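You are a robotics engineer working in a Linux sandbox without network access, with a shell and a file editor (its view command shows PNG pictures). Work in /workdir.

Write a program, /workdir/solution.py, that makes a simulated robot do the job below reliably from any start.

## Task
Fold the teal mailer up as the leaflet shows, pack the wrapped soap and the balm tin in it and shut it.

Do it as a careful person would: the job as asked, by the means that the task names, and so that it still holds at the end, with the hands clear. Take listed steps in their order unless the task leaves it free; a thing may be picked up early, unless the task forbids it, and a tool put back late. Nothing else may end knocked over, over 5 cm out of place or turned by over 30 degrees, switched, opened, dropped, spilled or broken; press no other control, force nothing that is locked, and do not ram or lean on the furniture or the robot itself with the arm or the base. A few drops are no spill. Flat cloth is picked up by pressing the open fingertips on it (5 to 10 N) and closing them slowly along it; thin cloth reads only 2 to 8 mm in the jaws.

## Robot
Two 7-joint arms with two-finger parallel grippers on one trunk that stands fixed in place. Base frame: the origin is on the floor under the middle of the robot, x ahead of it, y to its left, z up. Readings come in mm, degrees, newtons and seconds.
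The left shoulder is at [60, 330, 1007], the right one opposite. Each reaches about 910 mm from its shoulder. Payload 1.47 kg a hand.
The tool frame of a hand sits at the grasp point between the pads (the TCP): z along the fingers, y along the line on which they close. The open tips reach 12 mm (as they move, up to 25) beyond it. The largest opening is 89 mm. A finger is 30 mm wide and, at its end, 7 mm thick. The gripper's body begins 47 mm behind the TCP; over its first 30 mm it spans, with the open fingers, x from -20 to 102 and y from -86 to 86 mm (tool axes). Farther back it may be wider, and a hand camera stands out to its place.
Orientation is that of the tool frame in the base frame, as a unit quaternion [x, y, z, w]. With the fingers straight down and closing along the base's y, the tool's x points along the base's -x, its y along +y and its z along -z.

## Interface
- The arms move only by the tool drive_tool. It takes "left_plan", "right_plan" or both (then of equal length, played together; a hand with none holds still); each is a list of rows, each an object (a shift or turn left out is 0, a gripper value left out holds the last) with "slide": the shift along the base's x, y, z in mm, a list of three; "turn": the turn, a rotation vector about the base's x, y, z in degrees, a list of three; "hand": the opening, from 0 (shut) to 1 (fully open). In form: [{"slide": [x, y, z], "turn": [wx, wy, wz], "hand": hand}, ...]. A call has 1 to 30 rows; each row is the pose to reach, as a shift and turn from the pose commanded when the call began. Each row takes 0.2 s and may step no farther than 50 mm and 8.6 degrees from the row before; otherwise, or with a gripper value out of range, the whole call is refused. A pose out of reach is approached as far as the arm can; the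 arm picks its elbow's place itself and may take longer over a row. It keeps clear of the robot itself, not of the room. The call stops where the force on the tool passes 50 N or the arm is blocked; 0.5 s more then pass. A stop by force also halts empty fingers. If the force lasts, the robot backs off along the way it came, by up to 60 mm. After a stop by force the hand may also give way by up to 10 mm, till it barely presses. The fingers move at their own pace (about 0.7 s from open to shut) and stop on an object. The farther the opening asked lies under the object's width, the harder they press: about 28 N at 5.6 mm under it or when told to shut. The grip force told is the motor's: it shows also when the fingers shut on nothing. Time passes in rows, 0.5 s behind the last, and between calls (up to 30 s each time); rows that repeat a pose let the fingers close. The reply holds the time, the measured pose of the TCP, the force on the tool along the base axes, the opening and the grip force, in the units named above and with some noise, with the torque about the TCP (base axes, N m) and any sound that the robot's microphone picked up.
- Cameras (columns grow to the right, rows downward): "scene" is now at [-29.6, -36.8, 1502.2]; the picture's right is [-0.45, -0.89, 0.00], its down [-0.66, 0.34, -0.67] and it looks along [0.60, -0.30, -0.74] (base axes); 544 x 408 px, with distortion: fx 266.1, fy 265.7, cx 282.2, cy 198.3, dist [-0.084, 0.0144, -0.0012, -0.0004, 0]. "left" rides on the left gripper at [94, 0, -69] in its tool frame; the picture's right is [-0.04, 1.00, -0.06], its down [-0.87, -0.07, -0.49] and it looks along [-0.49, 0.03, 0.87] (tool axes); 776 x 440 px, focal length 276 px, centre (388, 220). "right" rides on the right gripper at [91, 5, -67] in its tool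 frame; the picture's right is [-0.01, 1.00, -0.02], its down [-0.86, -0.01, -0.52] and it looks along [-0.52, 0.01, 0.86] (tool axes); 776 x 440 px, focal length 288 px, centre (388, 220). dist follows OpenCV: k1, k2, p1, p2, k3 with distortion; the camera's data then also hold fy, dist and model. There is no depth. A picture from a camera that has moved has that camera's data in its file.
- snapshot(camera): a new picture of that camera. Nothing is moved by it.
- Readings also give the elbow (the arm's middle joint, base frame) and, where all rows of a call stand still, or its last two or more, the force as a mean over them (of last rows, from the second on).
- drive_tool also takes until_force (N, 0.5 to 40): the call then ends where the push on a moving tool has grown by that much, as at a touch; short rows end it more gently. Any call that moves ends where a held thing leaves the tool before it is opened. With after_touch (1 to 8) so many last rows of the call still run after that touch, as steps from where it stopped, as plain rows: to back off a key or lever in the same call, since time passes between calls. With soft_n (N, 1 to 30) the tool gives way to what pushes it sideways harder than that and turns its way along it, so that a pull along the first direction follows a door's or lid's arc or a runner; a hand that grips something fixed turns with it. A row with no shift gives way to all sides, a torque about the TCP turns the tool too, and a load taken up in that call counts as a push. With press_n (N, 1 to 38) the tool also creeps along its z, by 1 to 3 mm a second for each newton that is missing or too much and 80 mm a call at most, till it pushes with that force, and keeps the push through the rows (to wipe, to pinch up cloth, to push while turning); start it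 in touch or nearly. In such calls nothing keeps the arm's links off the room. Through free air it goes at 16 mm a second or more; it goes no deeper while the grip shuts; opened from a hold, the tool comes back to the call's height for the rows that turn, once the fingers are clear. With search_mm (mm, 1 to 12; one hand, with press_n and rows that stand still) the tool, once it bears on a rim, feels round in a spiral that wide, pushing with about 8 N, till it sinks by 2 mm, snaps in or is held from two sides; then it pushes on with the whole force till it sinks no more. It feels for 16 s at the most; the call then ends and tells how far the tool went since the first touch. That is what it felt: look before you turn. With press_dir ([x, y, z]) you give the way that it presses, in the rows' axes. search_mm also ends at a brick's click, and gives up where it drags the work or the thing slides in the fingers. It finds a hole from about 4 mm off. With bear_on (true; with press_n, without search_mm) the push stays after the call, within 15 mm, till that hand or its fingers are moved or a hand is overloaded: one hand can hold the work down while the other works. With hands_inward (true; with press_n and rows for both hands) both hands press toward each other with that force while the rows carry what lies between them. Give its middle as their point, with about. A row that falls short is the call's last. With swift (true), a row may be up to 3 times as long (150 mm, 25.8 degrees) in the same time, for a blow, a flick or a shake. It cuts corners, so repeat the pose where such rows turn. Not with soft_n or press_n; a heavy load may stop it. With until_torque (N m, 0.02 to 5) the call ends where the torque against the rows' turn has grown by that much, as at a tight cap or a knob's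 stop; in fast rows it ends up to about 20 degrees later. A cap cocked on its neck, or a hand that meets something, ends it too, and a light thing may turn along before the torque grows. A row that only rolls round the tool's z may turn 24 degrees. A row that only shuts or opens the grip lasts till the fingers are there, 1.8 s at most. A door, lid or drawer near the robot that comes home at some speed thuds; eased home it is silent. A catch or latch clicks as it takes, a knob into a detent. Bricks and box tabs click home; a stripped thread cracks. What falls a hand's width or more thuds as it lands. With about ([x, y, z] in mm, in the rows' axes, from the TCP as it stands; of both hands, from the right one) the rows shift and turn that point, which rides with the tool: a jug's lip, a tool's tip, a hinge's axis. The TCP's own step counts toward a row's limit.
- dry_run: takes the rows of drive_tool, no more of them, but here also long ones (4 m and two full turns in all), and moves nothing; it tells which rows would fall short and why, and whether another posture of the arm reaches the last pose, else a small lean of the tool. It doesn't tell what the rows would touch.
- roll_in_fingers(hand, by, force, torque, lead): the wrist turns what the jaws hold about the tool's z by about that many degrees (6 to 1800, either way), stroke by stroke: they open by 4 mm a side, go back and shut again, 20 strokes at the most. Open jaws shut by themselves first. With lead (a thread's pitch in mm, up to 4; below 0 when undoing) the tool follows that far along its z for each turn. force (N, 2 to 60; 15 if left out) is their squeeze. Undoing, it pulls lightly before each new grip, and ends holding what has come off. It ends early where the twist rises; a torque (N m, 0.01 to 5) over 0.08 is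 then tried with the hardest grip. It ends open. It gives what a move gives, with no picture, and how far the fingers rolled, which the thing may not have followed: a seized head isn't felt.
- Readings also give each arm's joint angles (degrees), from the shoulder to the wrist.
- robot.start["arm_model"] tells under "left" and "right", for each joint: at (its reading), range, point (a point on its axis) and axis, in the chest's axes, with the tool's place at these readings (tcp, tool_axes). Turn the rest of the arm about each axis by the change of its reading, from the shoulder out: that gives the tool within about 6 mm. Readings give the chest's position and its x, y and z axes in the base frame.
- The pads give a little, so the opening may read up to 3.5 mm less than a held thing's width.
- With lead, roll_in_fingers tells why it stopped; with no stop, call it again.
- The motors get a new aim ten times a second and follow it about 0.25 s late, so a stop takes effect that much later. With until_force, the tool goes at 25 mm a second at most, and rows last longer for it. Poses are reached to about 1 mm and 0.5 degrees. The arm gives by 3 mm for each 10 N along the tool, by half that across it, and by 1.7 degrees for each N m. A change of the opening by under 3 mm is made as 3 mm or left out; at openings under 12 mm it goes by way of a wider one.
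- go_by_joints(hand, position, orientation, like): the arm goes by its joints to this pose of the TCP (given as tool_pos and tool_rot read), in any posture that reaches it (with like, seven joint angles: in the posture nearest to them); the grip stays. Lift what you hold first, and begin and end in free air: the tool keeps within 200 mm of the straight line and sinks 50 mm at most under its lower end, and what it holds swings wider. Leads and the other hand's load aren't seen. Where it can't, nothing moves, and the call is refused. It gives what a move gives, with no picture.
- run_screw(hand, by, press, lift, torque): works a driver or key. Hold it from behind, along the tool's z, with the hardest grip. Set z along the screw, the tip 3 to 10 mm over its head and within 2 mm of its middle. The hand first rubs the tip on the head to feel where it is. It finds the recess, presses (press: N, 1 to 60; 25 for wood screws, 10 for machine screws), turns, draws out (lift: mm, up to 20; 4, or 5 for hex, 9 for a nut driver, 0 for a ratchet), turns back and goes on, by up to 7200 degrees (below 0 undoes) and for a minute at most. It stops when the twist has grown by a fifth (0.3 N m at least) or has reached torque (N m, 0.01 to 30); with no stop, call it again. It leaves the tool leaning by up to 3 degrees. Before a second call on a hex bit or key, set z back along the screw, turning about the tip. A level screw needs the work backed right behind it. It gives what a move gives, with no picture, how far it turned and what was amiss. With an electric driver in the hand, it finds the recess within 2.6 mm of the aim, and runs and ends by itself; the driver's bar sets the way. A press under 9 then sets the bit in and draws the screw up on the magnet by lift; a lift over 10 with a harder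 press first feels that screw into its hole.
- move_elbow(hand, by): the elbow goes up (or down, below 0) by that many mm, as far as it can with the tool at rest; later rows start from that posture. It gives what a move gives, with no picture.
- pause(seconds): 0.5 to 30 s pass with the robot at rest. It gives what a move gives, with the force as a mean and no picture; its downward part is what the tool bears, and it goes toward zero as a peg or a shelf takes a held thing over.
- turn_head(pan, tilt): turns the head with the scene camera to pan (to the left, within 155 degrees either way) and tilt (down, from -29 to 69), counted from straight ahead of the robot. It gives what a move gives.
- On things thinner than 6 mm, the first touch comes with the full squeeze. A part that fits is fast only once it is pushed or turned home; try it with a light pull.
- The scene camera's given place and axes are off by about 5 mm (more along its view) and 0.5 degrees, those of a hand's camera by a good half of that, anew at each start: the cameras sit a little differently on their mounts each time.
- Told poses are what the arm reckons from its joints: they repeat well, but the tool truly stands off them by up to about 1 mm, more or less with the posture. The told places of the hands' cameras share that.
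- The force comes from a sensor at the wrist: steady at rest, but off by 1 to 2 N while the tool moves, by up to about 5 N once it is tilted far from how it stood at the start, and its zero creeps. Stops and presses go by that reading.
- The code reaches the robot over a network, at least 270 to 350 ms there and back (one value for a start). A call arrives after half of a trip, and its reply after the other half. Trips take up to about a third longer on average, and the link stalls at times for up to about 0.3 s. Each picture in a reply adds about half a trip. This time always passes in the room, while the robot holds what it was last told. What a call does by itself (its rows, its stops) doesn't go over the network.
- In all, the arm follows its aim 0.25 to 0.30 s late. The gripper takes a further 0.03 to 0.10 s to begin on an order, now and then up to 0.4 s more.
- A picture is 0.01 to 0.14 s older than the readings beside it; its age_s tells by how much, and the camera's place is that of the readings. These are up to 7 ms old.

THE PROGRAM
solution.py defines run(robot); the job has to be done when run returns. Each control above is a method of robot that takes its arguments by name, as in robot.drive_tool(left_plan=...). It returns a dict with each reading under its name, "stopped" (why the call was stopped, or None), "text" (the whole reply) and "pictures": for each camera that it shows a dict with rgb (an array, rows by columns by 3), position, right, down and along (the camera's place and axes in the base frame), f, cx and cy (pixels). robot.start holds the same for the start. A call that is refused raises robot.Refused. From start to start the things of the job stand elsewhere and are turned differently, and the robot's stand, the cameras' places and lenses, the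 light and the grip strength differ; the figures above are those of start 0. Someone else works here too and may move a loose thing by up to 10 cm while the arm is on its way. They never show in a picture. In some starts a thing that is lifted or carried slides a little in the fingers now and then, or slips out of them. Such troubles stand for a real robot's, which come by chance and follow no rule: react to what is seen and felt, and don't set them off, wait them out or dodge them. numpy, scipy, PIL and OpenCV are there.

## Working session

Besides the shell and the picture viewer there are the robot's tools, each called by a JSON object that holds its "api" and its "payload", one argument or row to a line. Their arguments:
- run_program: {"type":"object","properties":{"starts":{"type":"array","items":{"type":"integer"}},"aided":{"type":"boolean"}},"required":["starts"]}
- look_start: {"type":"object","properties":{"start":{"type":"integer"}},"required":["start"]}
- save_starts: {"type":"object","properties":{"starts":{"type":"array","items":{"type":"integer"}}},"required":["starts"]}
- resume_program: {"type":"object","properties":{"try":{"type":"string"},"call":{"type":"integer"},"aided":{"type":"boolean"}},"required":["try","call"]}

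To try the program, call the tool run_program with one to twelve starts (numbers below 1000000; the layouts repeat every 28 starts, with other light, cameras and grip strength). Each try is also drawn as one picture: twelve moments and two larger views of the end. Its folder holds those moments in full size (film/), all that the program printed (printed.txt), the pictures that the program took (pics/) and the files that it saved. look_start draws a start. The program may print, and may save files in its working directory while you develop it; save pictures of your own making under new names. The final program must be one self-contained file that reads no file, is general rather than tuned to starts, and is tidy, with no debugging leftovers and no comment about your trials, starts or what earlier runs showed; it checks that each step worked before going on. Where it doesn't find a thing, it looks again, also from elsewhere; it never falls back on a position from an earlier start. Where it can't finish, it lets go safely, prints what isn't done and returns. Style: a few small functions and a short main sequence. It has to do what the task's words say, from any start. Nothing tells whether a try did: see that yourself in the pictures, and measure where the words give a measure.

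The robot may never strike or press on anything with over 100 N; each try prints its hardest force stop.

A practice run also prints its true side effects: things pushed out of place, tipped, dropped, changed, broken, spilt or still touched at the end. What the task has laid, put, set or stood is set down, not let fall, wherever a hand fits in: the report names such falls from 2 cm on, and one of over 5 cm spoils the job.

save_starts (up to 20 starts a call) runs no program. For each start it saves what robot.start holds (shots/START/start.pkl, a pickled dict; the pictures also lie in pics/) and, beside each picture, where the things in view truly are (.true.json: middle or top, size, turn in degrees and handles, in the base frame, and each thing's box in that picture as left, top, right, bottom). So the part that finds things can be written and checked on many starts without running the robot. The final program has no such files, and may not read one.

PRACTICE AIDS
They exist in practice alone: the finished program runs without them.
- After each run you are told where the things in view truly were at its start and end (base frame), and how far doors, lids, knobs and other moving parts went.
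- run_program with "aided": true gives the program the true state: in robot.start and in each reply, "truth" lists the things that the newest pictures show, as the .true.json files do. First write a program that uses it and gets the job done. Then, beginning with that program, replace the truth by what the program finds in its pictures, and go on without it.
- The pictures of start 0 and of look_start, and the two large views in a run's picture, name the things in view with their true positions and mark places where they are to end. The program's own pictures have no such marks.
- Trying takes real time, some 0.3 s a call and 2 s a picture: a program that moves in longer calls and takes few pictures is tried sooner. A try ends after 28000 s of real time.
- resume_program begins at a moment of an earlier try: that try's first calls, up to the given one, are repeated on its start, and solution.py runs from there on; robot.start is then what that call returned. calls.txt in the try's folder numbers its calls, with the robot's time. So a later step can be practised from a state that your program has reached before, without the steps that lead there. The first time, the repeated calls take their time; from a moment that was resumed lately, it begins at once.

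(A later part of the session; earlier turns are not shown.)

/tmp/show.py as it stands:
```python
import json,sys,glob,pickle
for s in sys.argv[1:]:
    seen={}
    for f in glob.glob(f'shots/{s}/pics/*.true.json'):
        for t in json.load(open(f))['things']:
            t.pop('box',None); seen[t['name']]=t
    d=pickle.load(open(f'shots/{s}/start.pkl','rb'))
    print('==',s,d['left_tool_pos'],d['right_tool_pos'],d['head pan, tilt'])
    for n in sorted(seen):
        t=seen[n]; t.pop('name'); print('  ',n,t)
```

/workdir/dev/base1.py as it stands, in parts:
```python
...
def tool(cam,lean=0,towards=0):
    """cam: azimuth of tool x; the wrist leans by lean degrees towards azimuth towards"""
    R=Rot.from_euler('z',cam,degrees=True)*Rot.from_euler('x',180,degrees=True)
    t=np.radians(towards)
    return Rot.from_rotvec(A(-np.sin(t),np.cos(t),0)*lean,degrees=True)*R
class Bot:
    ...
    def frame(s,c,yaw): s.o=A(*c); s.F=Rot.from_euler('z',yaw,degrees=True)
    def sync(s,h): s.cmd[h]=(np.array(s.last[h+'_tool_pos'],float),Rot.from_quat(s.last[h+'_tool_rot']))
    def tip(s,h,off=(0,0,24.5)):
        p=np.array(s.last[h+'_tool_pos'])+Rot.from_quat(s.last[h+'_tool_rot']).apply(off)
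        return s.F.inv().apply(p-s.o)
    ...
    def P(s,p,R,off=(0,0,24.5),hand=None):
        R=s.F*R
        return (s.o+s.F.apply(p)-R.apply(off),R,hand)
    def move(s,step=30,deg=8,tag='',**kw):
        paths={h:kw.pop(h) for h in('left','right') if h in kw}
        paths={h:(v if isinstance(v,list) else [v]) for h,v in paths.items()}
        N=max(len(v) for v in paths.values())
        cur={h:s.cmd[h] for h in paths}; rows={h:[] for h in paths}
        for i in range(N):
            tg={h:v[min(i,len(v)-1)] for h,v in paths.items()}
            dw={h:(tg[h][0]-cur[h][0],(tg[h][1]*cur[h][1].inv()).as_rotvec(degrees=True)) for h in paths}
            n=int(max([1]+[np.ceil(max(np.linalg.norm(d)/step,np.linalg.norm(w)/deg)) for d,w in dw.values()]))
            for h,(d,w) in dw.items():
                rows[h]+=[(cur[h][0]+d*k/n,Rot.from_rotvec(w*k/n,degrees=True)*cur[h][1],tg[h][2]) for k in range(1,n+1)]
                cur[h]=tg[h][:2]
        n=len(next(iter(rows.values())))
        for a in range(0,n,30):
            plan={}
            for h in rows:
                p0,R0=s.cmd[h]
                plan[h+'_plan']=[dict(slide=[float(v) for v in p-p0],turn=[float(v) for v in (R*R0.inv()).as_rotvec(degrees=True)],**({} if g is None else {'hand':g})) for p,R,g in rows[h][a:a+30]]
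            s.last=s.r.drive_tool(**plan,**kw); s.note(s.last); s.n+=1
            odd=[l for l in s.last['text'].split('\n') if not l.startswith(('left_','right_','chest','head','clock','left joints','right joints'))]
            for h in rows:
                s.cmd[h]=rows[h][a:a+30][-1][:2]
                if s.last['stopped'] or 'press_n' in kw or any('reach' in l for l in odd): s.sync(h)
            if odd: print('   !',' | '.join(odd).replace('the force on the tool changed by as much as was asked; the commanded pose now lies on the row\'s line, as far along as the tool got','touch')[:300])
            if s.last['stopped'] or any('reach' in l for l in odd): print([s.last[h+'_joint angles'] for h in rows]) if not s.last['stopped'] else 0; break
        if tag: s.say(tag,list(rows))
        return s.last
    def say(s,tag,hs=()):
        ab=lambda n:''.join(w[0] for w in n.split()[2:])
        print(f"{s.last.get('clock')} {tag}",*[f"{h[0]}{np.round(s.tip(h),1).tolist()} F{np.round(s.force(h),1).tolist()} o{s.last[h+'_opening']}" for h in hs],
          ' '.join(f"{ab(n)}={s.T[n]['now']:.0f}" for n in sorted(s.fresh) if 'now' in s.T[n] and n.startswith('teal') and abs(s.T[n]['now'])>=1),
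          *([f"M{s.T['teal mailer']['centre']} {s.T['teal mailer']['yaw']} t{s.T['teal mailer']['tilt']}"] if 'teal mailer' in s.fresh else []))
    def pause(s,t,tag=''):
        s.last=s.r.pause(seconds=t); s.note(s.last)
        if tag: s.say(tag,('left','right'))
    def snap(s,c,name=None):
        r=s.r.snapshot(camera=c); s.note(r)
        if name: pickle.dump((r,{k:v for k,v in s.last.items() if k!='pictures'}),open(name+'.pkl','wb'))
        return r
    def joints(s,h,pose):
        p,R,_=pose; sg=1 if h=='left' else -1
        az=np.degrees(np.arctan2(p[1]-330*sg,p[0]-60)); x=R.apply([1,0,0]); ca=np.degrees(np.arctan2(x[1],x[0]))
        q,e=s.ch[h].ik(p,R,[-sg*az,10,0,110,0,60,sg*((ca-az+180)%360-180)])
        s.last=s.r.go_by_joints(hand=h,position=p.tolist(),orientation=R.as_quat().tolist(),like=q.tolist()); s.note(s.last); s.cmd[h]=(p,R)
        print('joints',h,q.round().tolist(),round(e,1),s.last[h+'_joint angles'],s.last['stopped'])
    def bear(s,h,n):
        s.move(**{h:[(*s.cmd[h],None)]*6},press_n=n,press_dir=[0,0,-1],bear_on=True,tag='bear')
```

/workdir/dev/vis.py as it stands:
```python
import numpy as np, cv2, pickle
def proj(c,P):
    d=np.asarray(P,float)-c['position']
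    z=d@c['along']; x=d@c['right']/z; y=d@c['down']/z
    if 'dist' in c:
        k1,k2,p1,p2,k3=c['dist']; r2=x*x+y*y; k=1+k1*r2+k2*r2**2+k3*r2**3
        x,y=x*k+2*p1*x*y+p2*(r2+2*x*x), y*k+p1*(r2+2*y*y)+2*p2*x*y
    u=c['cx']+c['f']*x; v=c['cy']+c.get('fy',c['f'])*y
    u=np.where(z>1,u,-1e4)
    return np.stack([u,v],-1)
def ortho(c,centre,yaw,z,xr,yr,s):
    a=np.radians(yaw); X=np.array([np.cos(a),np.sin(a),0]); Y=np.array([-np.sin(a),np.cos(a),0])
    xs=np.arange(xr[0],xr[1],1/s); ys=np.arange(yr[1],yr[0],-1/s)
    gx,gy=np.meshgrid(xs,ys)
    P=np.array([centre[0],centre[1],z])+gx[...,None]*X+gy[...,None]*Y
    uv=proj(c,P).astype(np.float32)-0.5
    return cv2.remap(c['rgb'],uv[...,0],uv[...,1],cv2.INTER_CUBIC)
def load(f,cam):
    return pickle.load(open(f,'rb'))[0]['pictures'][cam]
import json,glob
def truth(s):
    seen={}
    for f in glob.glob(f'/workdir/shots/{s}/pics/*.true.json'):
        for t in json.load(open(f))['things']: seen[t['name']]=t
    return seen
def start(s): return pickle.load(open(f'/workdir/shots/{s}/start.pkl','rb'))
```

View /workdir/pics/a.png

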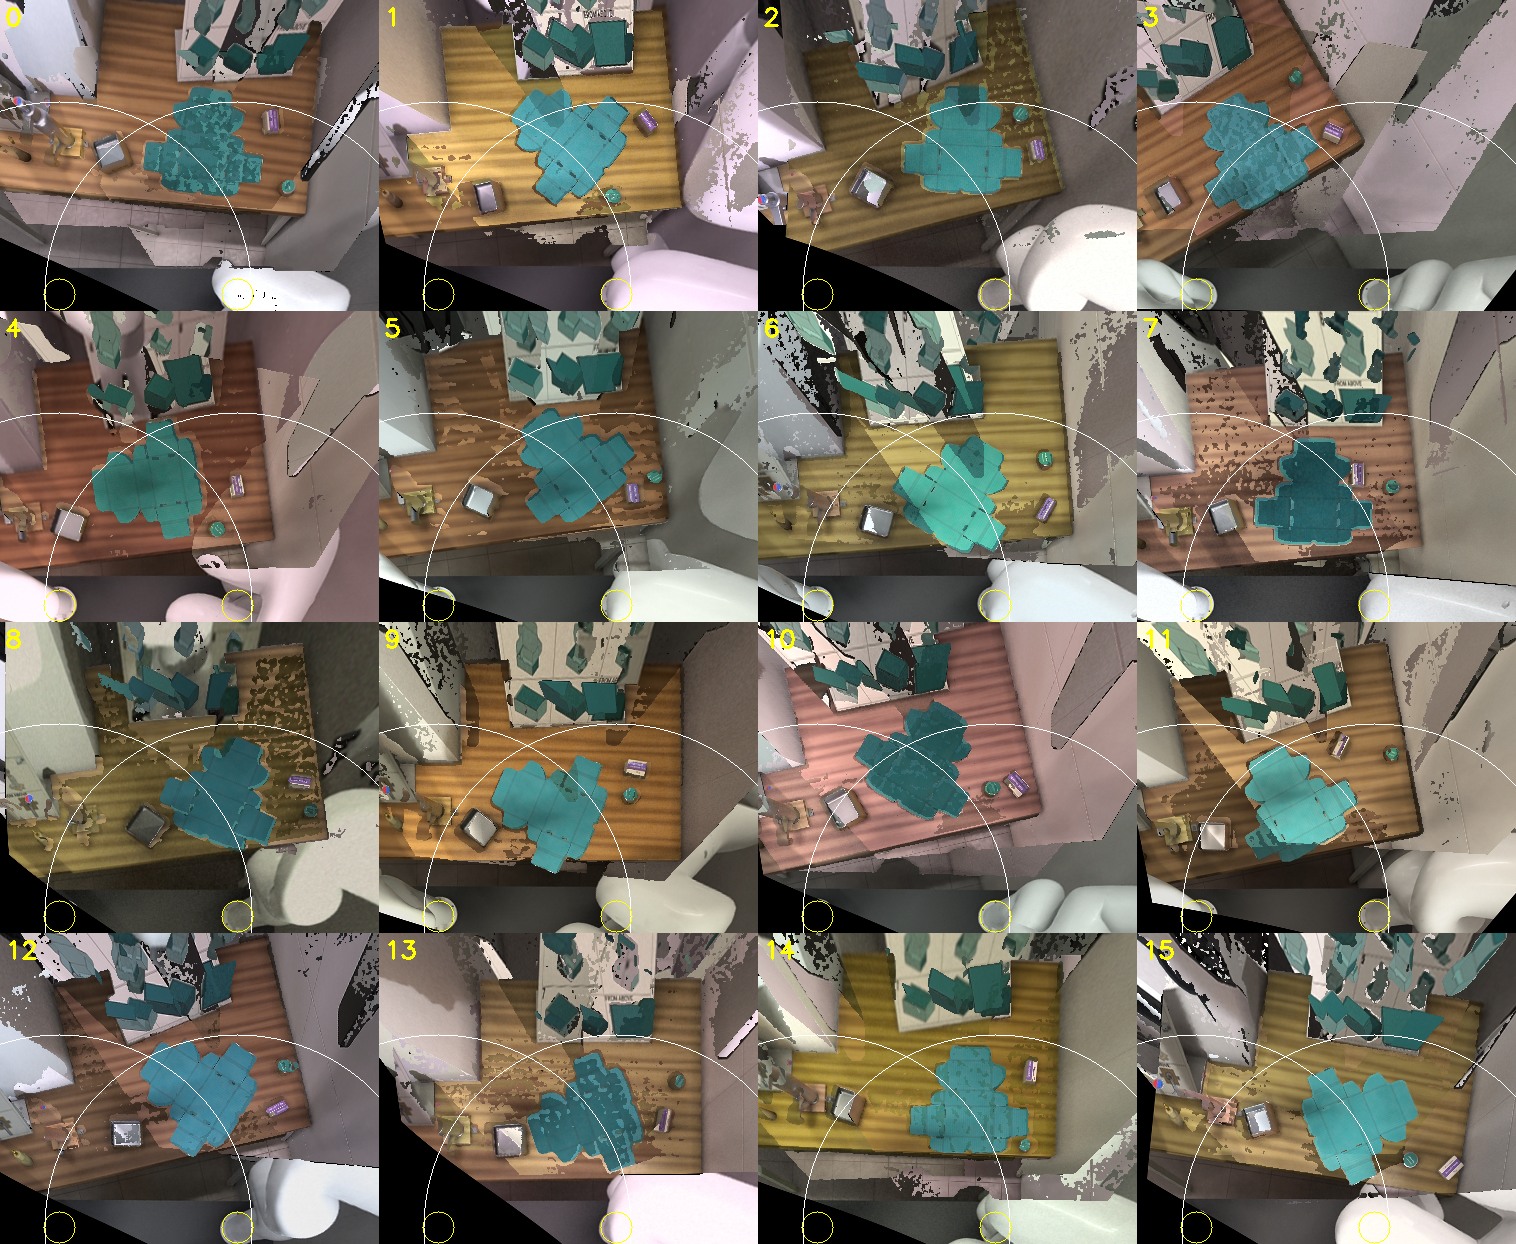

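View /workdir/pics/b.png

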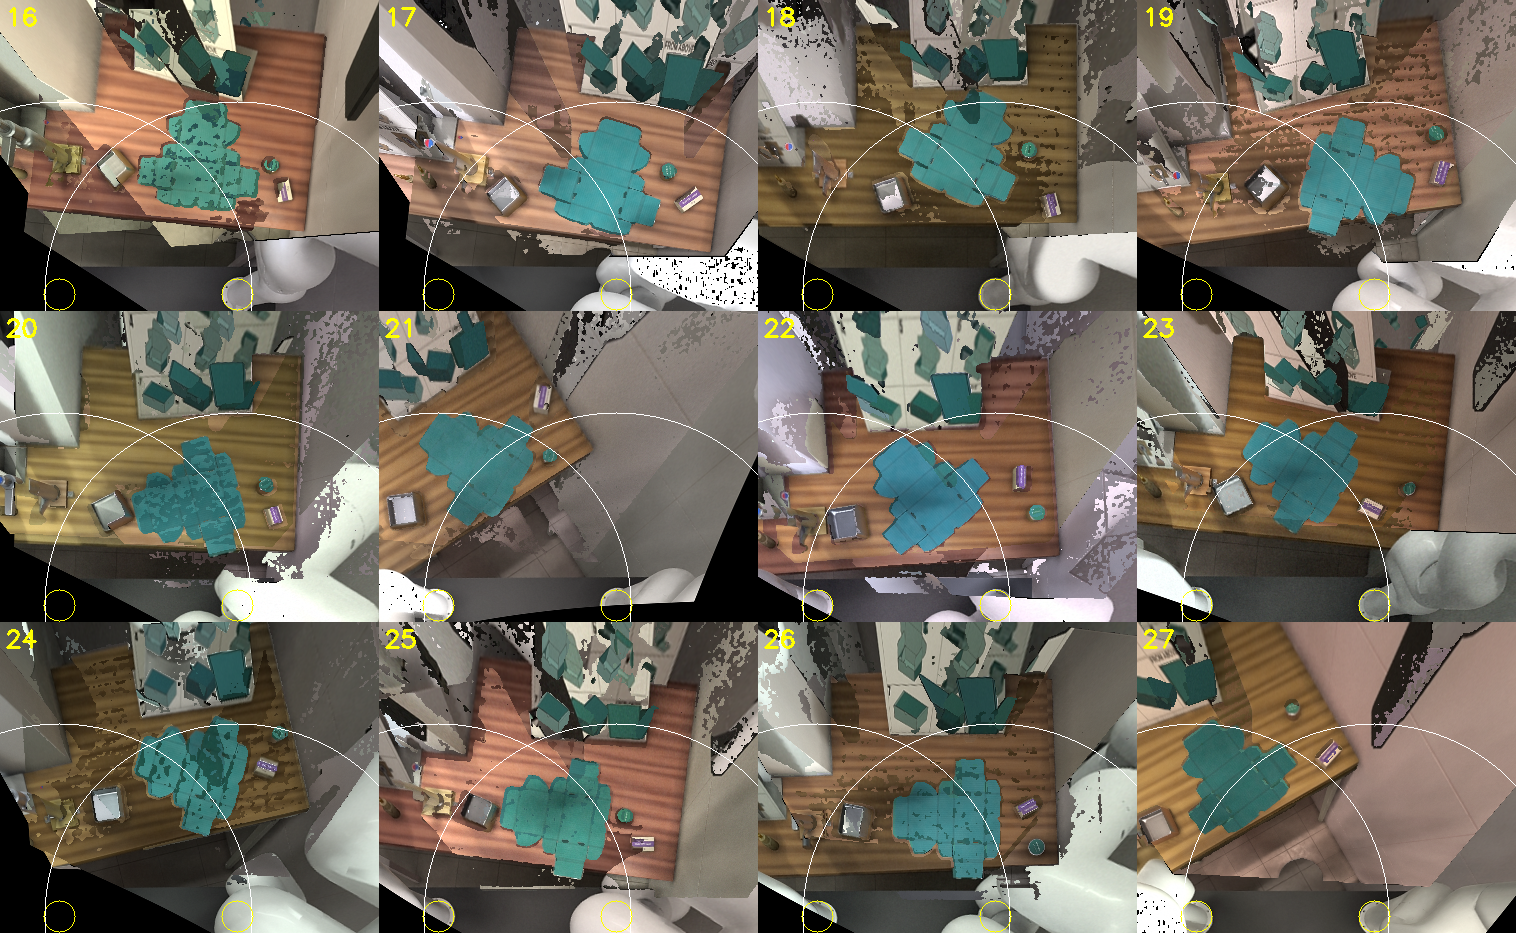

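```bash
cd /workdir; python3 -c "
import pickle
for r in ('008','010','011'):
  d=pickle.load(open(f'runs/{r}_start7/a.pkl','rb'))[1]; print(d['right_joint angles'],d['right_elbow'],d['left_joint angles'],d['left_elbow'])
"; tail -n +22 runs/011_start7/printed.txt | grep -v '!' | cut -c1-70; python3 /tmp/show.py 14 | grep -E "mailer \{|inner wall|front wall"
python3 - <<'E'
s=open('/workdir/dev/base1.py').read()
s=s.replace("'right joints'))]","'right joints','stops so far','hardest press'))]")
s=s.replace("""o{s.last[h+'_opening']}\"""","""o{s.last[h+'_opening']:.0f}\"+(f" q{np.round(s.last[h+'_joint angles']).astype(int).tolist()}" if s.verbose else '')""")
s=s.replace("s.n=0\n","s.n=0; s.verbose=False; s.off={'left':(0,0,24.5),'right':(0,0,24.5)}\n")
s=s.replace("def tip(s,h,off=(0,0,24.5)):\n","def tip(s,h,off=None):\n        off=s.off[h] if off is None else off\n")
s=s.replace("            if s.last['stopped'] or any('reach' in l for l in odd): print","            if any('leant' in l for l in odd): raise RuntimeError('leant')\n            if s.last['stopped'] or any('reach' in l for l in odd): print")
open('/workdir/dev/base1.py','w').write(s)
E
cat dev/kin.py dev/base1.py > solution.py; cat >> solution.py <<'E'
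def run(robot):
    b=Bot(robot); b.verbose=True
    m=b.T['teal mailer']
    b.frame((*m['centre'][:2],m['foot_top_z'][0]),m['yaw'])
    RL=tool(180,25,180); RR=tool(0,5,-90)
    op=b.off['left']=(0,0,12); pad=b.off['right']=(0,44.4,12)
    b.joints('right',b.P((100,-40,250),RR))
    b.joints('left',b.P((-150,0,200),RL))
    b.move(left=b.P((-55,0,100),RL,op,hand=1),right=b.P((50,-125,100),RR,pad,hand=1))
    b.move(left=b.P((-55,0,18),RL,op),right=b.P((50,-125,8),RR,pad))
    b.move(left=b.P((-55,0,-5),RL,op),step=1,until_force=3,tag='touch')
    b.bear('left',25)
    b.move(right=b.P((50,-125,-10),RR,pad),step=1,until_force=2,tag='touch')
    b.verbose=False
    z=b.tip('right')[2]
    b.move(right=[b.P((50,-122,z-1),RR,pad)]*2,step=2,tag='down')
    y=-111
    b.move(right=[b.P((50,y,z-1),RR,pad)]*2,step=2,tag='edge')
    b.move(right=[b.P((50,y+dz*dz/112,z+dz),RR,pad) for dz in (2,7,12)],step=10,tag=f'lift')
    b.pause(1,'hold')
    b.pause(3,'hold')
    b.snap('right','a'); b.say('s')
    b.move(right=b.P((50,-125,12),RR,pad),tag='back')
    b.pause(3,'hold')
E
```

```text
[29.7, -9.0, 11.5, 165.7, 4.8, 23.2, -142.0] [59.0, -318.0, 1304.1] [32.7, 26.0, 13.6, 128.1, 17.5, 16.8, 117.0] [199.9, 225.0, 1248.0]
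[13.5, -11.8, 29.8, 169.0, 10.2, 18.8, -55.4] [39.0, -308.0, 1303.1] [32.7, 26.2, 13.5, 127.8, 17.4, 17.4, 116.8] [201.2, 225.0, 1247.0]
[14.0, -10.2, 26.9, 166.2, 11.9, 23.2, -59.2] [48.0, -308.1, 1304.2] [32.7, 26.3, 13.5, 127.7, 17.5, 17.3, 116.9] [201.0, 225.1, 1247.0]
70.8 180 35 r[79.8, -134.6, 2.7] F[1.3, -1.5, 3.3] o0.0  M[403.0, -108
76.8 180 50 r[80.0, -134.5, 5.2] F[0.2, -0.9, 2.6] o0.0  M[403.0, -108
84.5 270 0 r[80.1, -134.9, 0.0] F[0.2, -1.2, 3.7] o0.0  M[403.0, -108.
90.7 270 -15 r[75.3, -137.2, 3.0] F[-1.3, -0.2, 1.9] o0.0  M[403.0, -1
94.3 270 -30 r[80.4, -141.4, 2.4] F[-2.7, -0.1, 4.4] o0.0  M[403.0, -1
99.3 270 -45 r[85.3, -145.0, 2.1] F[2.3, 0.1, 2.9] o0.0  M[403.0, -106
   teal mailer {'centre': [455.0, -230.0, 736.0], 'size': [186.0, 113.0, 3.0], 'yaw': -91.0, 'tilt': 0, 'foot_top_z': [735.0, 738.0]}
   teal mailer front wall {'centre': [370.0, -228.0, 736.0], 'moves': 'turns', 'axis': [0.02, 1.0, 0.0], 'pivot': [399.0, -229.0, 736.0], 'now': 0.0, 'shut_open': [90.0, 0.0]}
   teal mailer left inner wall {'centre': [459.0, -42.0, 736.0], 'handles': [[459.0, -21.0, 736.0]], 'moves': 'turns', 'axis': [1.0, -0.02, 0.0], 'pivot': [458.0, -71.0, 736.0], 'now': 0.0, 'shut_open': [90.0, 0.0]}
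   teal mailer right inner wall {'centre': [452.0, -418.0, 736.0], 'handles': [[452.0, -439.0, 736.0]], 'moves': 'turns', 'axis': [-1.0, 0.02, 0.0], 'pivot': [452.0, -389.0, 736.0], 'now': 0.0, 'shut_open': [90.0, 0.0]}
```

{"api": "run_program", "payload": {
  "starts": [14],
  "aided": true
}}

```text
start 14: the program ran to its end; ended at 38 s after 15 calls; force stops 0; side effects: gift box is still touched; picture: runs/012_start14/film.png
truly, at the start (base frame, mm): teal mailer middle [455.0, -230.0, 736.0], turned -91.0 degrees; wrapped soap middle [630.0, -450.0, 744.0], turned -6.0 degrees; teal mailer inside top [459.0, -230.0, 738.0], turned -91.0 degrees; balm tin middle [364.0, -426.0, 743.0], turned 76.0 degrees; teal mailer right front ear middle [369.0, -343.0, 736.0], turned to -0.0 degrees (shut 90.0, open 0.0); teal mailer front wall middle [370.0, -228.0, 736.0], turned to 0.0 degrees (shut 90.0, open 0.0); teal mailer left inner wall middle [459.0, -42.0, 736.0], turned to 0.0 degrees (shut 90.0, open 0.0); teal mailer left front ear middle [373.0, -114.0, 736.0], turned to -0.0 degrees (shut 90.0, open 0.0); teal mailer left wall top middle [458.0, -74.0, 736.0], turned to 0.0 degrees (shut 90.0, open 0.0); teal mailer right outer wall middle [453.0, -353.0, 736.0], turned to -0.0 degrees (shut 90.0, open 0.0); teal mailer right wall top middle [453.0, -386.0, 736.0], turned to 0.0 degrees (shut 90.0, open 0.0); teal mailer left outer wall middle [458.0, -107.0, 736.0], turned to -0.0 degrees (shut 90.0, open 0.0); teal mailer right inner wall middle [452.0, -418.0, 736.0], turned to 0.0 degrees (shut 90.0, open 0.0); teal mailer left back ear middle [542.0, -117.0, 736.0], turned to 0.0 degrees (shut 90.0, open 0.0); teal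 mailer right back ear middle [538.0, -346.0, 736.0], turned to 0.0 degrees (shut 90.0, open 0.0); teal mailer back wall middle [542.0, -231.0, 736.0], turned to -0.0 degrees (shut 90.0, open 0.0)
truly, at the end (base frame, mm): teal mailer middle [457.0, -231.0, 736.0], turned -91.0 degrees; wrapped soap middle [630.0, -450.0, 744.0], turned -6.0 degrees; teal mailer inside top [461.0, -231.0, 738.0], turned -91.0 degrees; balm tin middle [364.0, -426.0, 743.0], turned 76.0 degrees; teal mailer front wall middle [371.0, -230.0, 736.0], turned to 0.0 degrees (shut 90.0, open 0.0); teal mailer left outer wall middle [459.0, -108.0, 736.0], turned to 0.0 degrees (shut 90.0, open 0.0); teal mailer right front ear middle [370.0, -345.0, 736.0], turned to 0.0 degrees (shut 90.0, open 0.0); teal mailer left wall top middle [460.0, -76.0, 736.0], turned to -0.0 degrees (shut 90.0, open 0.0); teal mailer left back ear middle [543.0, -118.0, 736.0], turned to 0.0 degrees (shut 90.0, open 0.0); teal mailer left front ear middle [374.0, -115.0, 736.0], turned to 0.0 degrees (shut 90.0, open 0.0); teal mailer back wall middle [543.0, -233.0, 736.0], turned to -0.0 degrees (shut 90.0, open 0.0); teal mailer right outer wall middle [454.0, -354.0, 736.0], turned to 0.0 degrees (shut 90.0, open 0.0); teal mailer left inner wall middle [460.0, -43.0, 736.0], turned to -0.0 degrees (shut 90.0, open 0.0); teal mailer right wall top middle [454.0, -387.0, 736.0], turned to -0.0 degrees (shut 90.0, open 0.0); teal mailer right inner wall middle [453.0, -420.0, 736.0], turned to -0.0 degrees (shut 90.0, open 0.0); teal mailer left lid wing middle [630.0, -131.0, 736.0], turned to 0.0 degrees (shut 90.0, open 0.0)
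truly, parts that move: teal mailer right front ear turns from 90 (shut) to 0 (open) degrees: -0 at the start, -0 to -0 on the way, 0 at the end; teal mailer front wall turns from 90 (shut) to 0 (open) degrees: 0 at the start, 0 to 0 on the way, 0 at the end; teal mailer left inner wall turns from 90 (shut) to 0 (open) degrees: 0 at the start, 0 to 0 on the way, -0 at the end; teal mailer left front ear turns from 90 (shut) to 0 (open) degrees: -0 at the start, -0 to -0 on the way, 0 at the end; teal mailer left wall top turns from 90 (shut) to 0 (open) degrees: 0 at the start, 0 to 0 on the way, -0 at the end; teal mailer right outer wall turns from 90 (shut) to 0 (open) degrees: -0 at the start, -0 to -0 on the way, 0 at the end; teal mailer right wall top turns from 90 (shut) to 0 (open) degrees: 0 at the start, 0 to 0 on the way, -0 at the end; teal mailer left outer wall turns from 90 (shut) to 0 (open) degrees: -0 at the start, -0 to -0 on the way, 0 at the end
joints right [-2.0, -29.0, 2.0, 138.0, 1.0, 66.0, 90.0] 0.0 [-3.3, -28.5, 3.0, 137.9, 1.5, 65.9, 89.7] None
joints left [38.0, 8.0, 1.0, 114.0, 28.0, 45.0, 111.0] 0.0 [38.9, 8.6, 0.4, 114.0, 28.2, 45.0, 110.3] None
   ! stopped in row 12 (left hand): touch
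15.1 touch l[-55.1, 0.6, 9.2] F[0.2, 0.1, 0.7] o89 q[43, 40, 8, 103, 34, 22, 107]  M[455.0, -230.0, 736.0] -91.0 t0
17.2 bear l[-53.7, 2.2, 8.5] F[-8.3, -5.8, 25.9] o89 q[42, 41, 8, 102, 34, 22, 106]  M[456.0, -231.0, 736.0] -91.0 t0
   ! stopped in row 16 (right hand): touch
21.3 touch r[49.5, -126.2, -4.7] F[0.0, -0.2, 0.5] o89 q[-5, 2, 13, 164, -7, 10, 106]  M[456.0, -231.0, 736.0] -91.0 t0
23.0 down r[49.8, -121.1, -5.3] F[-0.9, -0.9, 1.5] o89  M[456.0, -231.0, 736.0] -91.0 t0
25.3 edge r[49.7, -116.9, -5.5] F[-1.0, -12.7, 9.0] o90  M[456.0, -231.0, 736.0] -91.0 t0
27.0 lift r[50.0, -109.2, 7.4] F[-0.3, 0.1, -0.1] o89  M[456.0, -231.0, 736.0] -91.0 t0
28.8 hold l[-53.3, 2.6, 8.6] F[-7.1, -4.4, 25.0] o90 r[49.9, -109.0, 7.5] F[-0.3, 0.1, -0.1] o89  M[457.0, -231.0, 736.0] -91.0 t0
32.7 hold l[-53.3, 2.7, 8.6] F[-7.1, -4.4, 25.0] o90 r[49.9, -109.0, 7.5] F[-0.3, 0.1, -0.2] o89  M[457.0, -231.0, 736.0] -91.0 t0
32.7 s  M[457.0, -231.0, 736.0] -91.0 t0
34.3 back r[49.8, -124.5, 11.8] F[-0.4, -0.1, 0.0] o89  M[457.0, -231.0, 736.0] -91.0 t0
38.2 hold l[-53.3, 2.8, 8.5] F[-6.7, -4.5, 24.8] o90 r[49.8, -124.4, 11.7] F[-0.3, 0.2, 0.0] o89  M[457.0, -231.0, 736.0] -91.0 t0
```

```bash
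cd /workdir; cat dev/kin.py dev/base1.py > solution.py; cat >> solution.py <<'E'
def run(robot):
    b=Bot(robot)
    def fr():
        m=b.T['teal mailer']; b.frame((*m['centre'][:2],735),m['yaw'])
    fr()
    RL=tool(180,25,180); RR=tool(0,5,-90)
    op=b.off['left']=(0,0,12); pad=b.off['right']=(0,44.4,12)
    b.move(right=b.P((50,-125,30),RR,pad))
    b.bear('left',6)
    z=b.tip('left')[2]
    b.move(left=b.P((-75,40,z),RL,op),step=5,press_n=6,press_dir=[0,0,-1],tag='drag')
    b.bear('left',25); fr()
    b.move(right=b.P((50,-125,8),RR,pad))
    b.move(right=b.P((50,-125,-10),RR,pad),step=1,until_force=2,tag='touch')
    z=b.tip('right')[2]
    b.move(right=[b.P((50,-122,z-1),RR,pad)]*2,step=2,tag='down')
    y=-111
    b.move(right=[b.P((50,y,z-1),RR,pad)]*2,step=2,tag='edge')
    b.move(right=[b.P((50,y+dz*dz/112,z+dz),RR,pad) for dz in (2,7,12)],step=10,tag=f'lift')
    b.pause(1,'hold')
    b.pause(3,'hold')
    b.snap('right','a'); b.say('s')
    b.move(right=b.P((50,-125,12),RR,pad),tag='back')
    b.pause(3,'hold')
E
```

```text
(no output)
```

{"api": "resume_program", "payload": {
  "try": "012_start14",
  "call": 5,
  "aided": true
}}

```text
start 14: the program ran to its end; ended at 44 s after 14 calls; force stops 0; side effects: gift box is still touched; gift box back is still touched; picture: runs/013_start14/film.png
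truly, at the start (base frame, mm): teal mailer middle [455.0, -230.0, 736.0], turned -91.0 degrees; wrapped soap middle [630.0, -450.0, 744.0], turned -6.0 degrees; teal mailer inside top [459.0, -230.0, 738.0], turned -91.0 degrees; balm tin middle [364.0, -426.0, 743.0], turned 76.0 degrees; teal mailer right front ear middle [369.0, -343.0, 736.0], turned to -0.0 degrees (shut 90.0, open 0.0); teal mailer front wall middle [370.0, -228.0, 736.0], turned to 0.0 degrees (shut 90.0, open 0.0); teal mailer left inner wall middle [459.0, -42.0, 736.0], turned to 0.0 degrees (shut 90.0, open 0.0); teal mailer left front ear middle [373.0, -114.0, 736.0], turned to -0.0 degrees (shut 90.0, open 0.0); teal mailer left wall top middle [458.0, -74.0, 736.0], turned to 0.0 degrees (shut 90.0, open 0.0); teal mailer right outer wall middle [453.0, -353.0, 736.0], turned to -0.0 degrees (shut 90.0, open 0.0); teal mailer right wall top middle [453.0, -386.0, 736.0], turned to 0.0 degrees (shut 90.0, open 0.0); teal mailer left outer wall middle [458.0, -107.0, 736.0], turned to -0.0 degrees (shut 90.0, open 0.0); teal mailer right inner wall middle [452.0, -418.0, 736.0], turned to 0.0 degrees (shut 90.0, open 0.0); teal mailer left back ear middle [542.0, -117.0, 736.0], turned to 0.0 degrees (shut 90.0, open 0.0); teal mailer right back ear middle [538.0, -346.0, 736.0], turned to 0.0 degrees (shut 90.0, open 0.0); teal mailer back wall middle [542.0, -231.0, 736.0], turned to -0.0 degrees (shut 90.0, open 0.0)
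truly, at the end (base frame, mm): teal mailer middle [484.0, -218.0, 736.0], turned -92.0 degrees; wrapped soap middle [630.0, -450.0, 744.0], turned -6.0 degrees; teal mailer inside top [488.0, -218.0, 738.0], turned -92.0 degrees; balm tin middle [364.0, -426.0, 743.0], turned 76.0 degrees; teal mailer front wall middle [398.0, -215.0, 736.0], turned to 0.2 degrees (shut 90.0, open 0.0); teal mailer left outer wall middle [488.0, -95.0, 736.0], turned to 0.0 degrees (shut 90.0, open 0.0); teal mailer right front ear middle [396.0, -330.0, 736.0], turned to 0.0 degrees (shut 90.0, open 0.0); teal mailer left back ear middle [572.0, -105.0, 736.0], turned to 0.0 degrees (shut 90.0, open 0.0); teal mailer left wall top middle [489.0, -62.0, 736.0], turned to -0.0 degrees (shut 90.0, open 0.0); teal mailer back wall middle [570.0, -220.0, 736.0], turned to -0.0 degrees (shut 90.0, open 0.0); teal mailer left front ear middle [403.0, -100.0, 736.0], turned to 0.0 degrees (shut 90.0, open 0.0); teal mailer right outer wall middle [480.0, -341.0, 736.0], turned to -0.0 degrees (shut 90.0, open 0.0); teal mailer left inner wall middle [490.0, -30.0, 736.0], turned to -0.0 degrees (shut 90.0, open 0.0); teal mailer right wall top middle [479.0, -373.0, 736.0], turned to 0.0 degrees (shut 90.0, open 0.0); teal mailer right inner wall middle [478.0, -406.0, 736.0], turned to -0.0 degrees (shut 90.0, open 0.0); teal mailer left lid wing middle [658.0, -119.0, 736.0], turned to 0.0 degrees (shut 90.0, open 0.0)
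truly, parts that move: teal mailer right front ear turns from 90 (shut) to 0 (open) degrees: -0 at the start, -0 to -0 on the way, 0 at the end; teal mailer front wall turns from 90 (shut) to 0 (open) degrees: 0 at the start, 0 to 0.2 on the way, 0.2 at the end; teal mailer left inner wall turns from 90 (shut) to 0 (open) degrees: 0 at the start, 0 to 0 on the way, -0 at the end; teal mailer left front ear turns from 90 (shut) to 0 (open) degrees: -0 at the start, -0 to -0 on the way, 0 at the end; teal mailer left wall top turns from 90 (shut) to 0 (open) degrees: 0 at the start, 0 to 0 on the way, -0 at the end; teal mailer right outer wall turns from 90 (shut) to 0 (open) degrees: -0 at the start, -0 to -0 on the way, -0 at the end; teal mailer right wall top turns from 90 (shut) to 0 (open) degrees: 0 at the start, 0 to 0 on the way, 0 at the end; teal mailer left outer wall turns from 90 (shut) to 0 (open) degrees: -0 at the start, -0 to -0 on the way, 0 at the end
18.4 bear l[-55.0, 0.5, 9.2] F[-1.8, -1.1, 6.3] o89  M[456.0, -230.0, 736.0] -91.0 t0
21.1 drag l[-73.1, 37.8, 9.1] F[2.2, -1.6, 5.9] o89  M[481.0, -217.0, 736.0] -92.0 t0
23.3 bear l[-72.6, 39.5, 8.3] F[-5.5, -7.2, 24.3] o90  M[482.0, -217.0, 736.0] -92.0 t0
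   ! stopped in row 10 (right hand): touch
27.4 touch r[49.7, -126.0, 0.9] F[-0.5, -0.0, 0.2] o89  M[482.0, -217.0, 736.0] -92.0 t0
29.1 down r[49.4, -122.9, 0.7] F[-0.5, -2.7, 4.5] o89  M[482.0, -217.0, 736.0] -92.0 t0
31.4 edge r[50.0, -113.8, 0.4] F[-0.2, -7.3, 7.1] o89  M[483.0, -217.0, 736.0] -92.0 t0
32.9 lift r[49.9, -108.4, 12.8] F[-0.4, -0.1, 0.0] o89  M[484.0, -217.0, 736.0] -92.0 t0
34.8 hold l[-58.8, 13.3, 8.1] F[-3.7, -4.5, 24.3] o90 r[49.9, -108.8, 12.9] F[-0.4, -0.0, 0.0] o89  M[484.0, -217.0, 736.0] -92.0 t0
38.6 hold l[-58.7, 13.4, 8.1] F[-3.4, -4.4, 24.3] o90 r[49.9, -108.8, 12.9] F[-0.4, 0.1, -0.2] o89  M[484.0, -218.0, 736.0] -92.0 t0
38.6 s  M[484.0, -218.0, 736.0] -92.0 t0
40.3 back r[50.4, -124.4, 11.9] F[-0.2, 0.1, 0.1] o89  M[484.0, -218.0, 736.0] -92.0 t0
44.2 hold l[-58.6, 13.5, 8.1] F[-3.5, -4.0, 24.5] o90 r[50.7, -124.5, 11.4] F[-0.4, -0.0, -0.1] o89  M[484.0, -218.0, 736.0] -92.0 t0
```

```bash
cd /workdir; cat runs/013_start14/calls.txt | sed -n 9,13p; sed -i "s/{s.T\[n\]\['now'\]:.0f}/{s.T[n]['now']:.1f}/; s/abs(s.T\[n\]\['now'\])>=1/abs(s.T[n]['now'])>=0.3/" dev/base1.py; cat dev/kin.py dev/base1.py > solution.py; cat >> solution.py <<'E'
def run(robot):
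    b=Bot(robot)
    def fr():
        m=b.T['teal mailer']; b.frame((*m['centre'][:2],735),m['yaw'])
    fr()
    RL=tool(180,25,180); RR=tool(0,5,-90)
    op=b.off['left']=(0,0,12); pad=b.off['right']=(0,44.4,12)
    z=0.9
    b.move(right=[b.P((50,-122,z-.5),RR,pad)]*2,step=2,tag='down')
    for y in (-116,-114,-112,-110):
        b.move(right=[b.P((50,y,z-.5),RR,pad)]*2,step=2,tag=f'edge{y}')
    b.snap('right','a')
    for dz in (0.5,1,1.5,2,3,4,5,6):
        b.move(right=[b.P((50,y+dz*dz/112,z+dz),RR,pad)],step=10,tag=f'lift{dz}')
        if dz in(2,4): b.snap('right',f'a{dz}')
E
```

```text
9 23.3 s drive_tool
10 24.6 s drive_tool
11 27.4 s drive_tool
12 29.1 s drive_tool
13 31.4 s drive_tool
```

{"api": "resume_program", "payload": {
  "try": "013_start14",
  "call": 11,
  "aided": true
}}

```text
start 14: the program ran to its end; ended at 46 s after 16 calls; force stops 0; side effects: gift box is still touched; gift box front is still touched; gift box back is still touched; picture: runs/014_start14/film.png
truly, at the start (base frame, mm): teal mailer middle [455.0, -230.0, 736.0], turned -91.0 degrees; wrapped soap middle [630.0, -450.0, 744.0], turned -6.0 degrees; teal mailer inside top [459.0, -230.0, 738.0], turned -91.0 degrees; balm tin middle [364.0, -426.0, 743.0], turned 76.0 degrees; teal mailer right front ear middle [369.0, -343.0, 736.0], turned to -0.0 degrees (shut 90.0, open 0.0); teal mailer front wall middle [370.0, -228.0, 736.0], turned to 0.0 degrees (shut 90.0, open 0.0); teal mailer left inner wall middle [459.0, -42.0, 736.0], turned to 0.0 degrees (shut 90.0, open 0.0); teal mailer left front ear middle [373.0, -114.0, 736.0], turned to -0.0 degrees (shut 90.0, open 0.0); teal mailer left wall top middle [458.0, -74.0,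 736.0], turned to 0.0 degrees (shut 90.0, open 0.0); teal mailer right outer wall middle [453.0, -353.0, 736.0], turned to -0.0 degrees (shut 90.0, open 0.0); teal mailer right wall top middle [453.0, -386.0, 736.0], turned to 0.0 degrees (shut 90.0, open 0.0); teal mailer left outer wall middle [458.0, -107.0, 736.0], turned to -0.0 degrees (shut 90.0, open 0.0); teal mailer right inner wall middle [452.0, -418.0, 736.0], turned to 0.0 degrees (shut 90.0, open 0.0); teal mailer left back ear middle [542.0, -117.0, 736.0], turned to 0.0 degrees (shut 90.0, open 0.0); teal mailer right back ear middle [538.0, -346.0, 736.0], turned to 0.0 degrees (shut 90.0, open 0.0); teal mailer back wall middle [542.0, -231.0, 736.0], turned to -0.0 degrees (shut 90.0, open 0.0)
truly, at the end (base frame, mm): teal mailer middle [484.0, -217.0, 736.0], turned -92.0 degrees; wrapped soap middle [630.0, -450.0, 744.0], turned -6.0 degrees; teal mailer inside top [488.0, -218.0, 738.0], turned -92.0 degrees; balm tin middle [364.0, -426.0, 743.0], turned 76.0 degrees; teal mailer front wall middle [399.0, -215.0, 739.0], turned to 4.6 degrees (shut 90.0, open 0.0); teal mailer left outer wall middle [488.0, -95.0, 736.0], turned to 0.0 degrees (shut 90.0, open 0.0); teal mailer right front ear middle [397.0, -330.0, 739.0], turned to 0.0 degrees (shut 90.0, open 0.0); teal mailer left back ear middle [572.0, -105.0, 736.0], turned to 0.0 degrees (shut 90.0, open 0.0); teal mailer left wall top middle [489.0, -62.0, 736.0], turned to -0.0 degrees (shut 90.0, open 0.0); teal mailer back wall middle [571.0, -220.0, 736.0], turned to -0.0 degrees (shut 90.0, open 0.0); teal mailer right outer wall middle [481.0, -340.0, 736.0], turned to -0.0 degrees (shut 90.0, open 0.0); teal mailer left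 front ear middle [403.0, -100.0, 739.0], turned to 0.0 degrees (shut 90.0, open 0.0); teal mailer left inner wall middle [490.0, -29.0, 736.0], turned to -0.0 degrees (shut 90.0, open 0.0); teal mailer right wall top middle [480.0, -373.0, 736.0], turned to 0.0 degrees (shut 90.0, open 0.0); teal mailer right inner wall middle [479.0, -406.0, 736.0], turned to -0.0 degrees (shut 90.0, open 0.0); teal mailer left lid wing middle [658.0, -119.0, 736.0], turned to 0.0 degrees (shut 90.0, open 0.0)
truly, parts that move: teal mailer right front ear turns from 90 (shut) to 0 (open) degrees: -0 at the start, -0 to -0 on the way, 0 at the end; teal mailer front wall turns from 90 (shut) to 0 (open) degrees: 0 at the start, 0 to 4.6 on the way, 4.6 at the end; teal mailer left inner wall turns from 90 (shut) to 0 (open) degrees: 0 at the start, 0 to 0 on the way, -0 at the end; teal mailer left front ear turns from 90 (shut) to 0 (open) degrees: -0 at the start, -0 to -0 on the way, 0 at the end; teal mailer left wall top turns from 90 (shut) to 0 (open) degrees: 0 at the start, 0 to 0 on the way, -0 at the end; teal mailer right outer wall turns from 90 (shut) to 0 (open) degrees: -0 at the start, -0 to -0 on the way, -0 at the end; teal mailer right wall top turns from 90 (shut) to 0 (open) degrees: 0 at the start, 0 to 0 on the way, 0 at the end; teal mailer left outer wall turns from 90 (shut) to 0 (open) degrees: -0 at the start, -0 to -0 on the way, 0 at the end
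28.9 down r[50.5, -121.6, 0.6] F[-0.4, 0.1, 0.4] o89  M[482.0, -217.0, 736.0] -92.0 t0
30.7 edge-116 r[50.3, -115.6, 0.4] F[-0.3, -1.1, 2.1] o89  M[482.0, -217.0, 736.0] -92.0 t0
32.0 edge-114 r[50.2, -114.9, 0.6] F[0.2, -2.5, 1.1] o89  M[482.0, -217.0, 736.0] -92.0 t0
33.5 edge-112 r[50.8, -114.0, 0.5] F[0.2, -4.6, 2.5] o89  M[483.0, -217.0, 736.0] -92.0 t0
34.8 edge-110 r[50.7, -113.1, 0.6] F[1.6, -6.8, 4.3] o89  M[484.0, -217.0, 736.0] -92.0 t0
36.5 lift0.5 r[50.7, -112.9, 0.5] F[2.1, -5.4, 1.5] o89  M[484.0, -217.0, 736.0] -92.0 t0
37.6 lift1 r[50.7, -112.8, 0.6] F[1.9, -5.0, 1.3] o89  M[484.0, -217.0, 736.0] -92.0 t0
38.7 lift1.5 r[51.1, -112.3, 1.3] F[1.8, -4.4, -0.4] o89 fw=0.7 M[484.0, -217.0, 736.0] -92.0 t0
39.8 lift2 r[51.1, -112.3, 1.3] F[1.8, -4.3, -0.4] o89 fw=0.7 M[484.0, -217.0, 736.0] -92.0 t0
41.4 lift3 r[51.0, -112.2, 1.9] F[1.6, -4.5, -0.7] o89 fw=1.3 M[484.0, -217.0, 736.0] -92.0 t0
42.5 lift4 r[51.2, -112.2, 3.4] F[1.6, -4.1, -1.2] o89 fw=2.9 M[484.0, -217.0, 736.0] -92.0 t0
44.2 lift5 r[51.2, -112.1, 3.8] F[1.6, -4.3, -1.1] o89 fw=3.2 M[484.0, -217.0, 736.0] -92.0 t0
45.3 lift6 r[51.4, -111.9, 5.3] F[1.5, -3.9, -1.3] o89 fw=4.6 M[484.0, -217.0, 736.0] -92.0 t0
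```

```bash
cd /workdir; tail -1 runs/014_start14/calls.txt; cat dev/kin.py dev/base1.py > solution.py; cat >> solution.py <<'E'
def run(robot):
    b=Bot(robot)
    def fr():
        m=b.T['teal mailer']; b.frame((*m['centre'][:2],735),m['yaw'])
    fr()
    RL=tool(180,25,180); RR=tool(0,5,-90)
    op=b.off['left']=(0,0,12); pad=b.off['right']=(0,44.4,12)
    p=b.tip('right')
    b.move(right=[b.P(p+(0,((dz+5)**2-25)/112,dz),RR,pad) for dz in range(1,6)],tag='l5')
    b.move(right=[b.P(p+(0,((dz+5)**2-25)/112,dz),RR,pad) for dz in range(6,12)],tag='l11')
    b.move(right=b.P((50,-130,12),RR,pad),tag='back')
    b.pause(3,'hold')
    RR=tool(0); b.off['right']=(0,0,24.5)
    b.move(right=[b.P((50,-130,40),RR,pad),b.P((50,-130,30),RR,hand=0)]+[b.P((50,-130,30),RR,hand=0)]*3)
    b.move(right=b.P((50,-130,1),RR),step=5,tag='down')
    b.snap('right','a')
E
```

```text
27 45.3 s drive_tool
```

{"api": "resume_program", "payload": {
  "try": "014_start14",
  "call": 27,
  "aided": true
}}

```text
start 14: the program ran to its end; ended at 59 s after 7 calls; force stops 0; side effects: gift box is still touched; gift box back is still touched; picture: runs/015_start14/film.png
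truly, at the start (base frame, mm): teal mailer middle [455.0, -230.0, 736.0], turned -91.0 degrees; wrapped soap middle [630.0, -450.0, 744.0], turned -6.0 degrees; teal mailer inside top [459.0, -230.0, 738.0], turned -91.0 degrees; balm tin middle [364.0, -426.0, 743.0], turned 76.0 degrees; teal mailer right front ear middle [369.0, -343.0, 736.0], turned to -0.0 degrees (shut 90.0, open 0.0); teal mailer front wall middle [370.0, -228.0, 736.0], turned to 0.0 degrees (shut 90.0, open 0.0); teal mailer left inner wall middle [459.0, -42.0, 736.0], turned to 0.0 degrees (shut 90.0, open 0.0); teal mailer left front ear middle [373.0, -114.0, 736.0], turned to -0.0 degrees (shut 90.0, open 0.0); teal mailer left wall top middle [458.0, -74.0, 736.0], turned to 0.0 degrees (shut 90.0, open 0.0); teal mailer right outer wall middle [453.0, -353.0, 736.0], turned to -0.0 degrees (shut 90.0, open 0.0); teal mailer right wall top middle [453.0, -386.0, 736.0], turned to 0.0 degrees (shut 90.0, open 0.0); teal mailer left outer wall middle [458.0, -107.0, 736.0], turned to -0.0 degrees (shut 90.0, open 0.0); teal mailer right inner wall middle [452.0, -418.0, 736.0], turned to 0.0 degrees (shut 90.0, open 0.0); teal mailer left back ear middle [542.0, -117.0, 736.0], turned to 0.0 degrees (shut 90.0, open 0.0); teal mailer right back ear middle [538.0, -346.0, 736.0], turned to 0.0 degrees (shut 90.0, open 0.0); teal mailer back wall middle [542.0, -231.0, 736.0], turned to -0.0 degrees (shut 90.0, open 0.0)
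truly, at the end (base frame, mm): teal mailer middle [485.0, -218.0, 736.0], turned -92.0 degrees; wrapped soap middle [630.0, -450.0, 744.0], turned -6.0 degrees; teal mailer inside top [489.0, -218.0, 738.0], turned -92.0 degrees; balm tin middle [364.0, -426.0, 743.0], turned 76.0 degrees; teal mailer left outer wall middle [488.0, -95.0, 736.0], turned to 0.0 degrees (shut 90.0, open 0.0); teal mailer front wall middle [399.0, -215.0, 736.0], turned to 0.2 degrees (shut 90.0, open 0.0); teal mailer right front ear middle [397.0, -330.0, 736.0], turned to 0.0 degrees (shut 90.0, open 0.0); teal mailer left back ear middle [573.0, -105.0, 736.0], turned to 0.0 degrees (shut 90.0, open 0.0); teal mailer left wall top middle [489.0, -62.0, 736.0], turned to -0.0 degrees (shut 90.0, open 0.0); teal mailer back wall middle [571.0, -220.0, 736.0], turned to -0.0 degrees (shut 90.0, open 0.0); teal mailer left front ear middle [403.0, -101.0, 736.0], turned to 0.0 degrees (shut 90.0, open 0.0); teal mailer left inner wall middle [490.0, -30.0, 736.0], turned to -0.0 degrees (shut 90.0, open 0.0); teal mailer right outer wall middle [482.0, -341.0, 736.0], turned to 0.0 degrees (shut 90.0, open 0.0); teal mailer left lid wing middle [659.0, -119.0, 736.0], turned to 0.0 degrees (shut 90.0, open 0.0); teal mailer right wall top middle [481.0, -373.0, 736.0], turned to -0.0 degrees (shut 90.0, open 0.0); teal mailer lid middle [655.0, -222.0, 736.0], turned to 0.0 degrees (shut 90.0, open 0.0)
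truly, parts that move: teal mailer right front ear turns from 90 (shut) to 0 (open) degrees: -0 at the start, -0 to -0 on the way, 0 at the end; teal mailer front wall turns from 90 (shut) to 0 (open) degrees: 0 at the start, 0 to 4.6 on the way, 0.2 at the end; teal mailer left inner wall turns from 90 (shut) to 0 (open) degrees: 0 at the start, 0 to 0 on the way, -0 at the end; teal mailer left front ear turns from 90 (shut) to 0 (open) degrees: -0 at the start, -0 to -0 on the way, 0 at the end; teal mailer left wall top turns from 90 (shut) to 0 (open) degrees: 0 at the start, 0 to 0 on the way, -0 at the end; teal mailer right outer wall turns from 90 (shut) to 0 (open) degrees: -0 at the start, -0 to -0 on the way, 0 at the end; teal mailer right wall top turns from 90 (shut) to 0 (open) degrees: 0 at the start, 0 to 0 on the way, -0 at the end; teal mailer left outer wall turns from 90 (shut) to 0 (open) degrees: -0 at the start, -0 to -0 on the way, 0 at the end
47.2 l5 r[50.8, -110.7, 11.3] F[-0.3, -0.0, -0.2] o89  M[485.0, -218.0, 736.0] -91.0 t0
49.4 l11 r[51.0, -108.9, 18.1] F[-0.2, 0.1, -0.1] o89  M[485.0, -218.0, 736.0] -91.0 t0
50.5 back r[49.5, -127.3, 13.7] F[-0.3, 0.1, -0.2] o89  M[485.0, -218.0, 736.0] -91.0 t0
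54.4 hold l[-58.6, 12.0, 8.2] F[-3.3, -3.3, 24.3] o90 r[49.9, -127.4, 13.5] F[-0.3, 0.3, -0.1] o89  M[485.0, -218.0, 736.0] -91.0 t0
58.6 down r[49.4, -127.4, 2.6] F[-0.3, -0.0, -0.1] o0  M[485.0, -218.0, 736.0] -92.0 t0
```

```bash
cd /workdir; python3 - <<'E'
import sys; sys.path.insert(0,'dev')
from vis import *
from PIL import Image
from scipy.spatial.transform import Rotation as Rot
ims=[]
for n in ('a','a2','a4'):
    r,d=pickle.load(open(f'runs/014_start14/{n}.pkl','rb')); c=r['pictures']['right']
    R=Rot.from_quat(d['right_tool_rot']); p=np.array(d['right_tool_pos'])
    u,v=proj(c,p+R.apply([15,44.4,12])).astype(int)
    im=c['rgb'][v-45:v+35,u-35:u+35][::-1,::-1]
    im=(255*(im/255.)**0.6).astype(np.uint8)
    ims.append(cv2.resize(im,None,fx=7,fy=7,interpolation=cv2.INTER_CUBIC))
Image.fromarray(np.hstack(ims)).save('pics/a.png')
E
```

```text
(no output)
```

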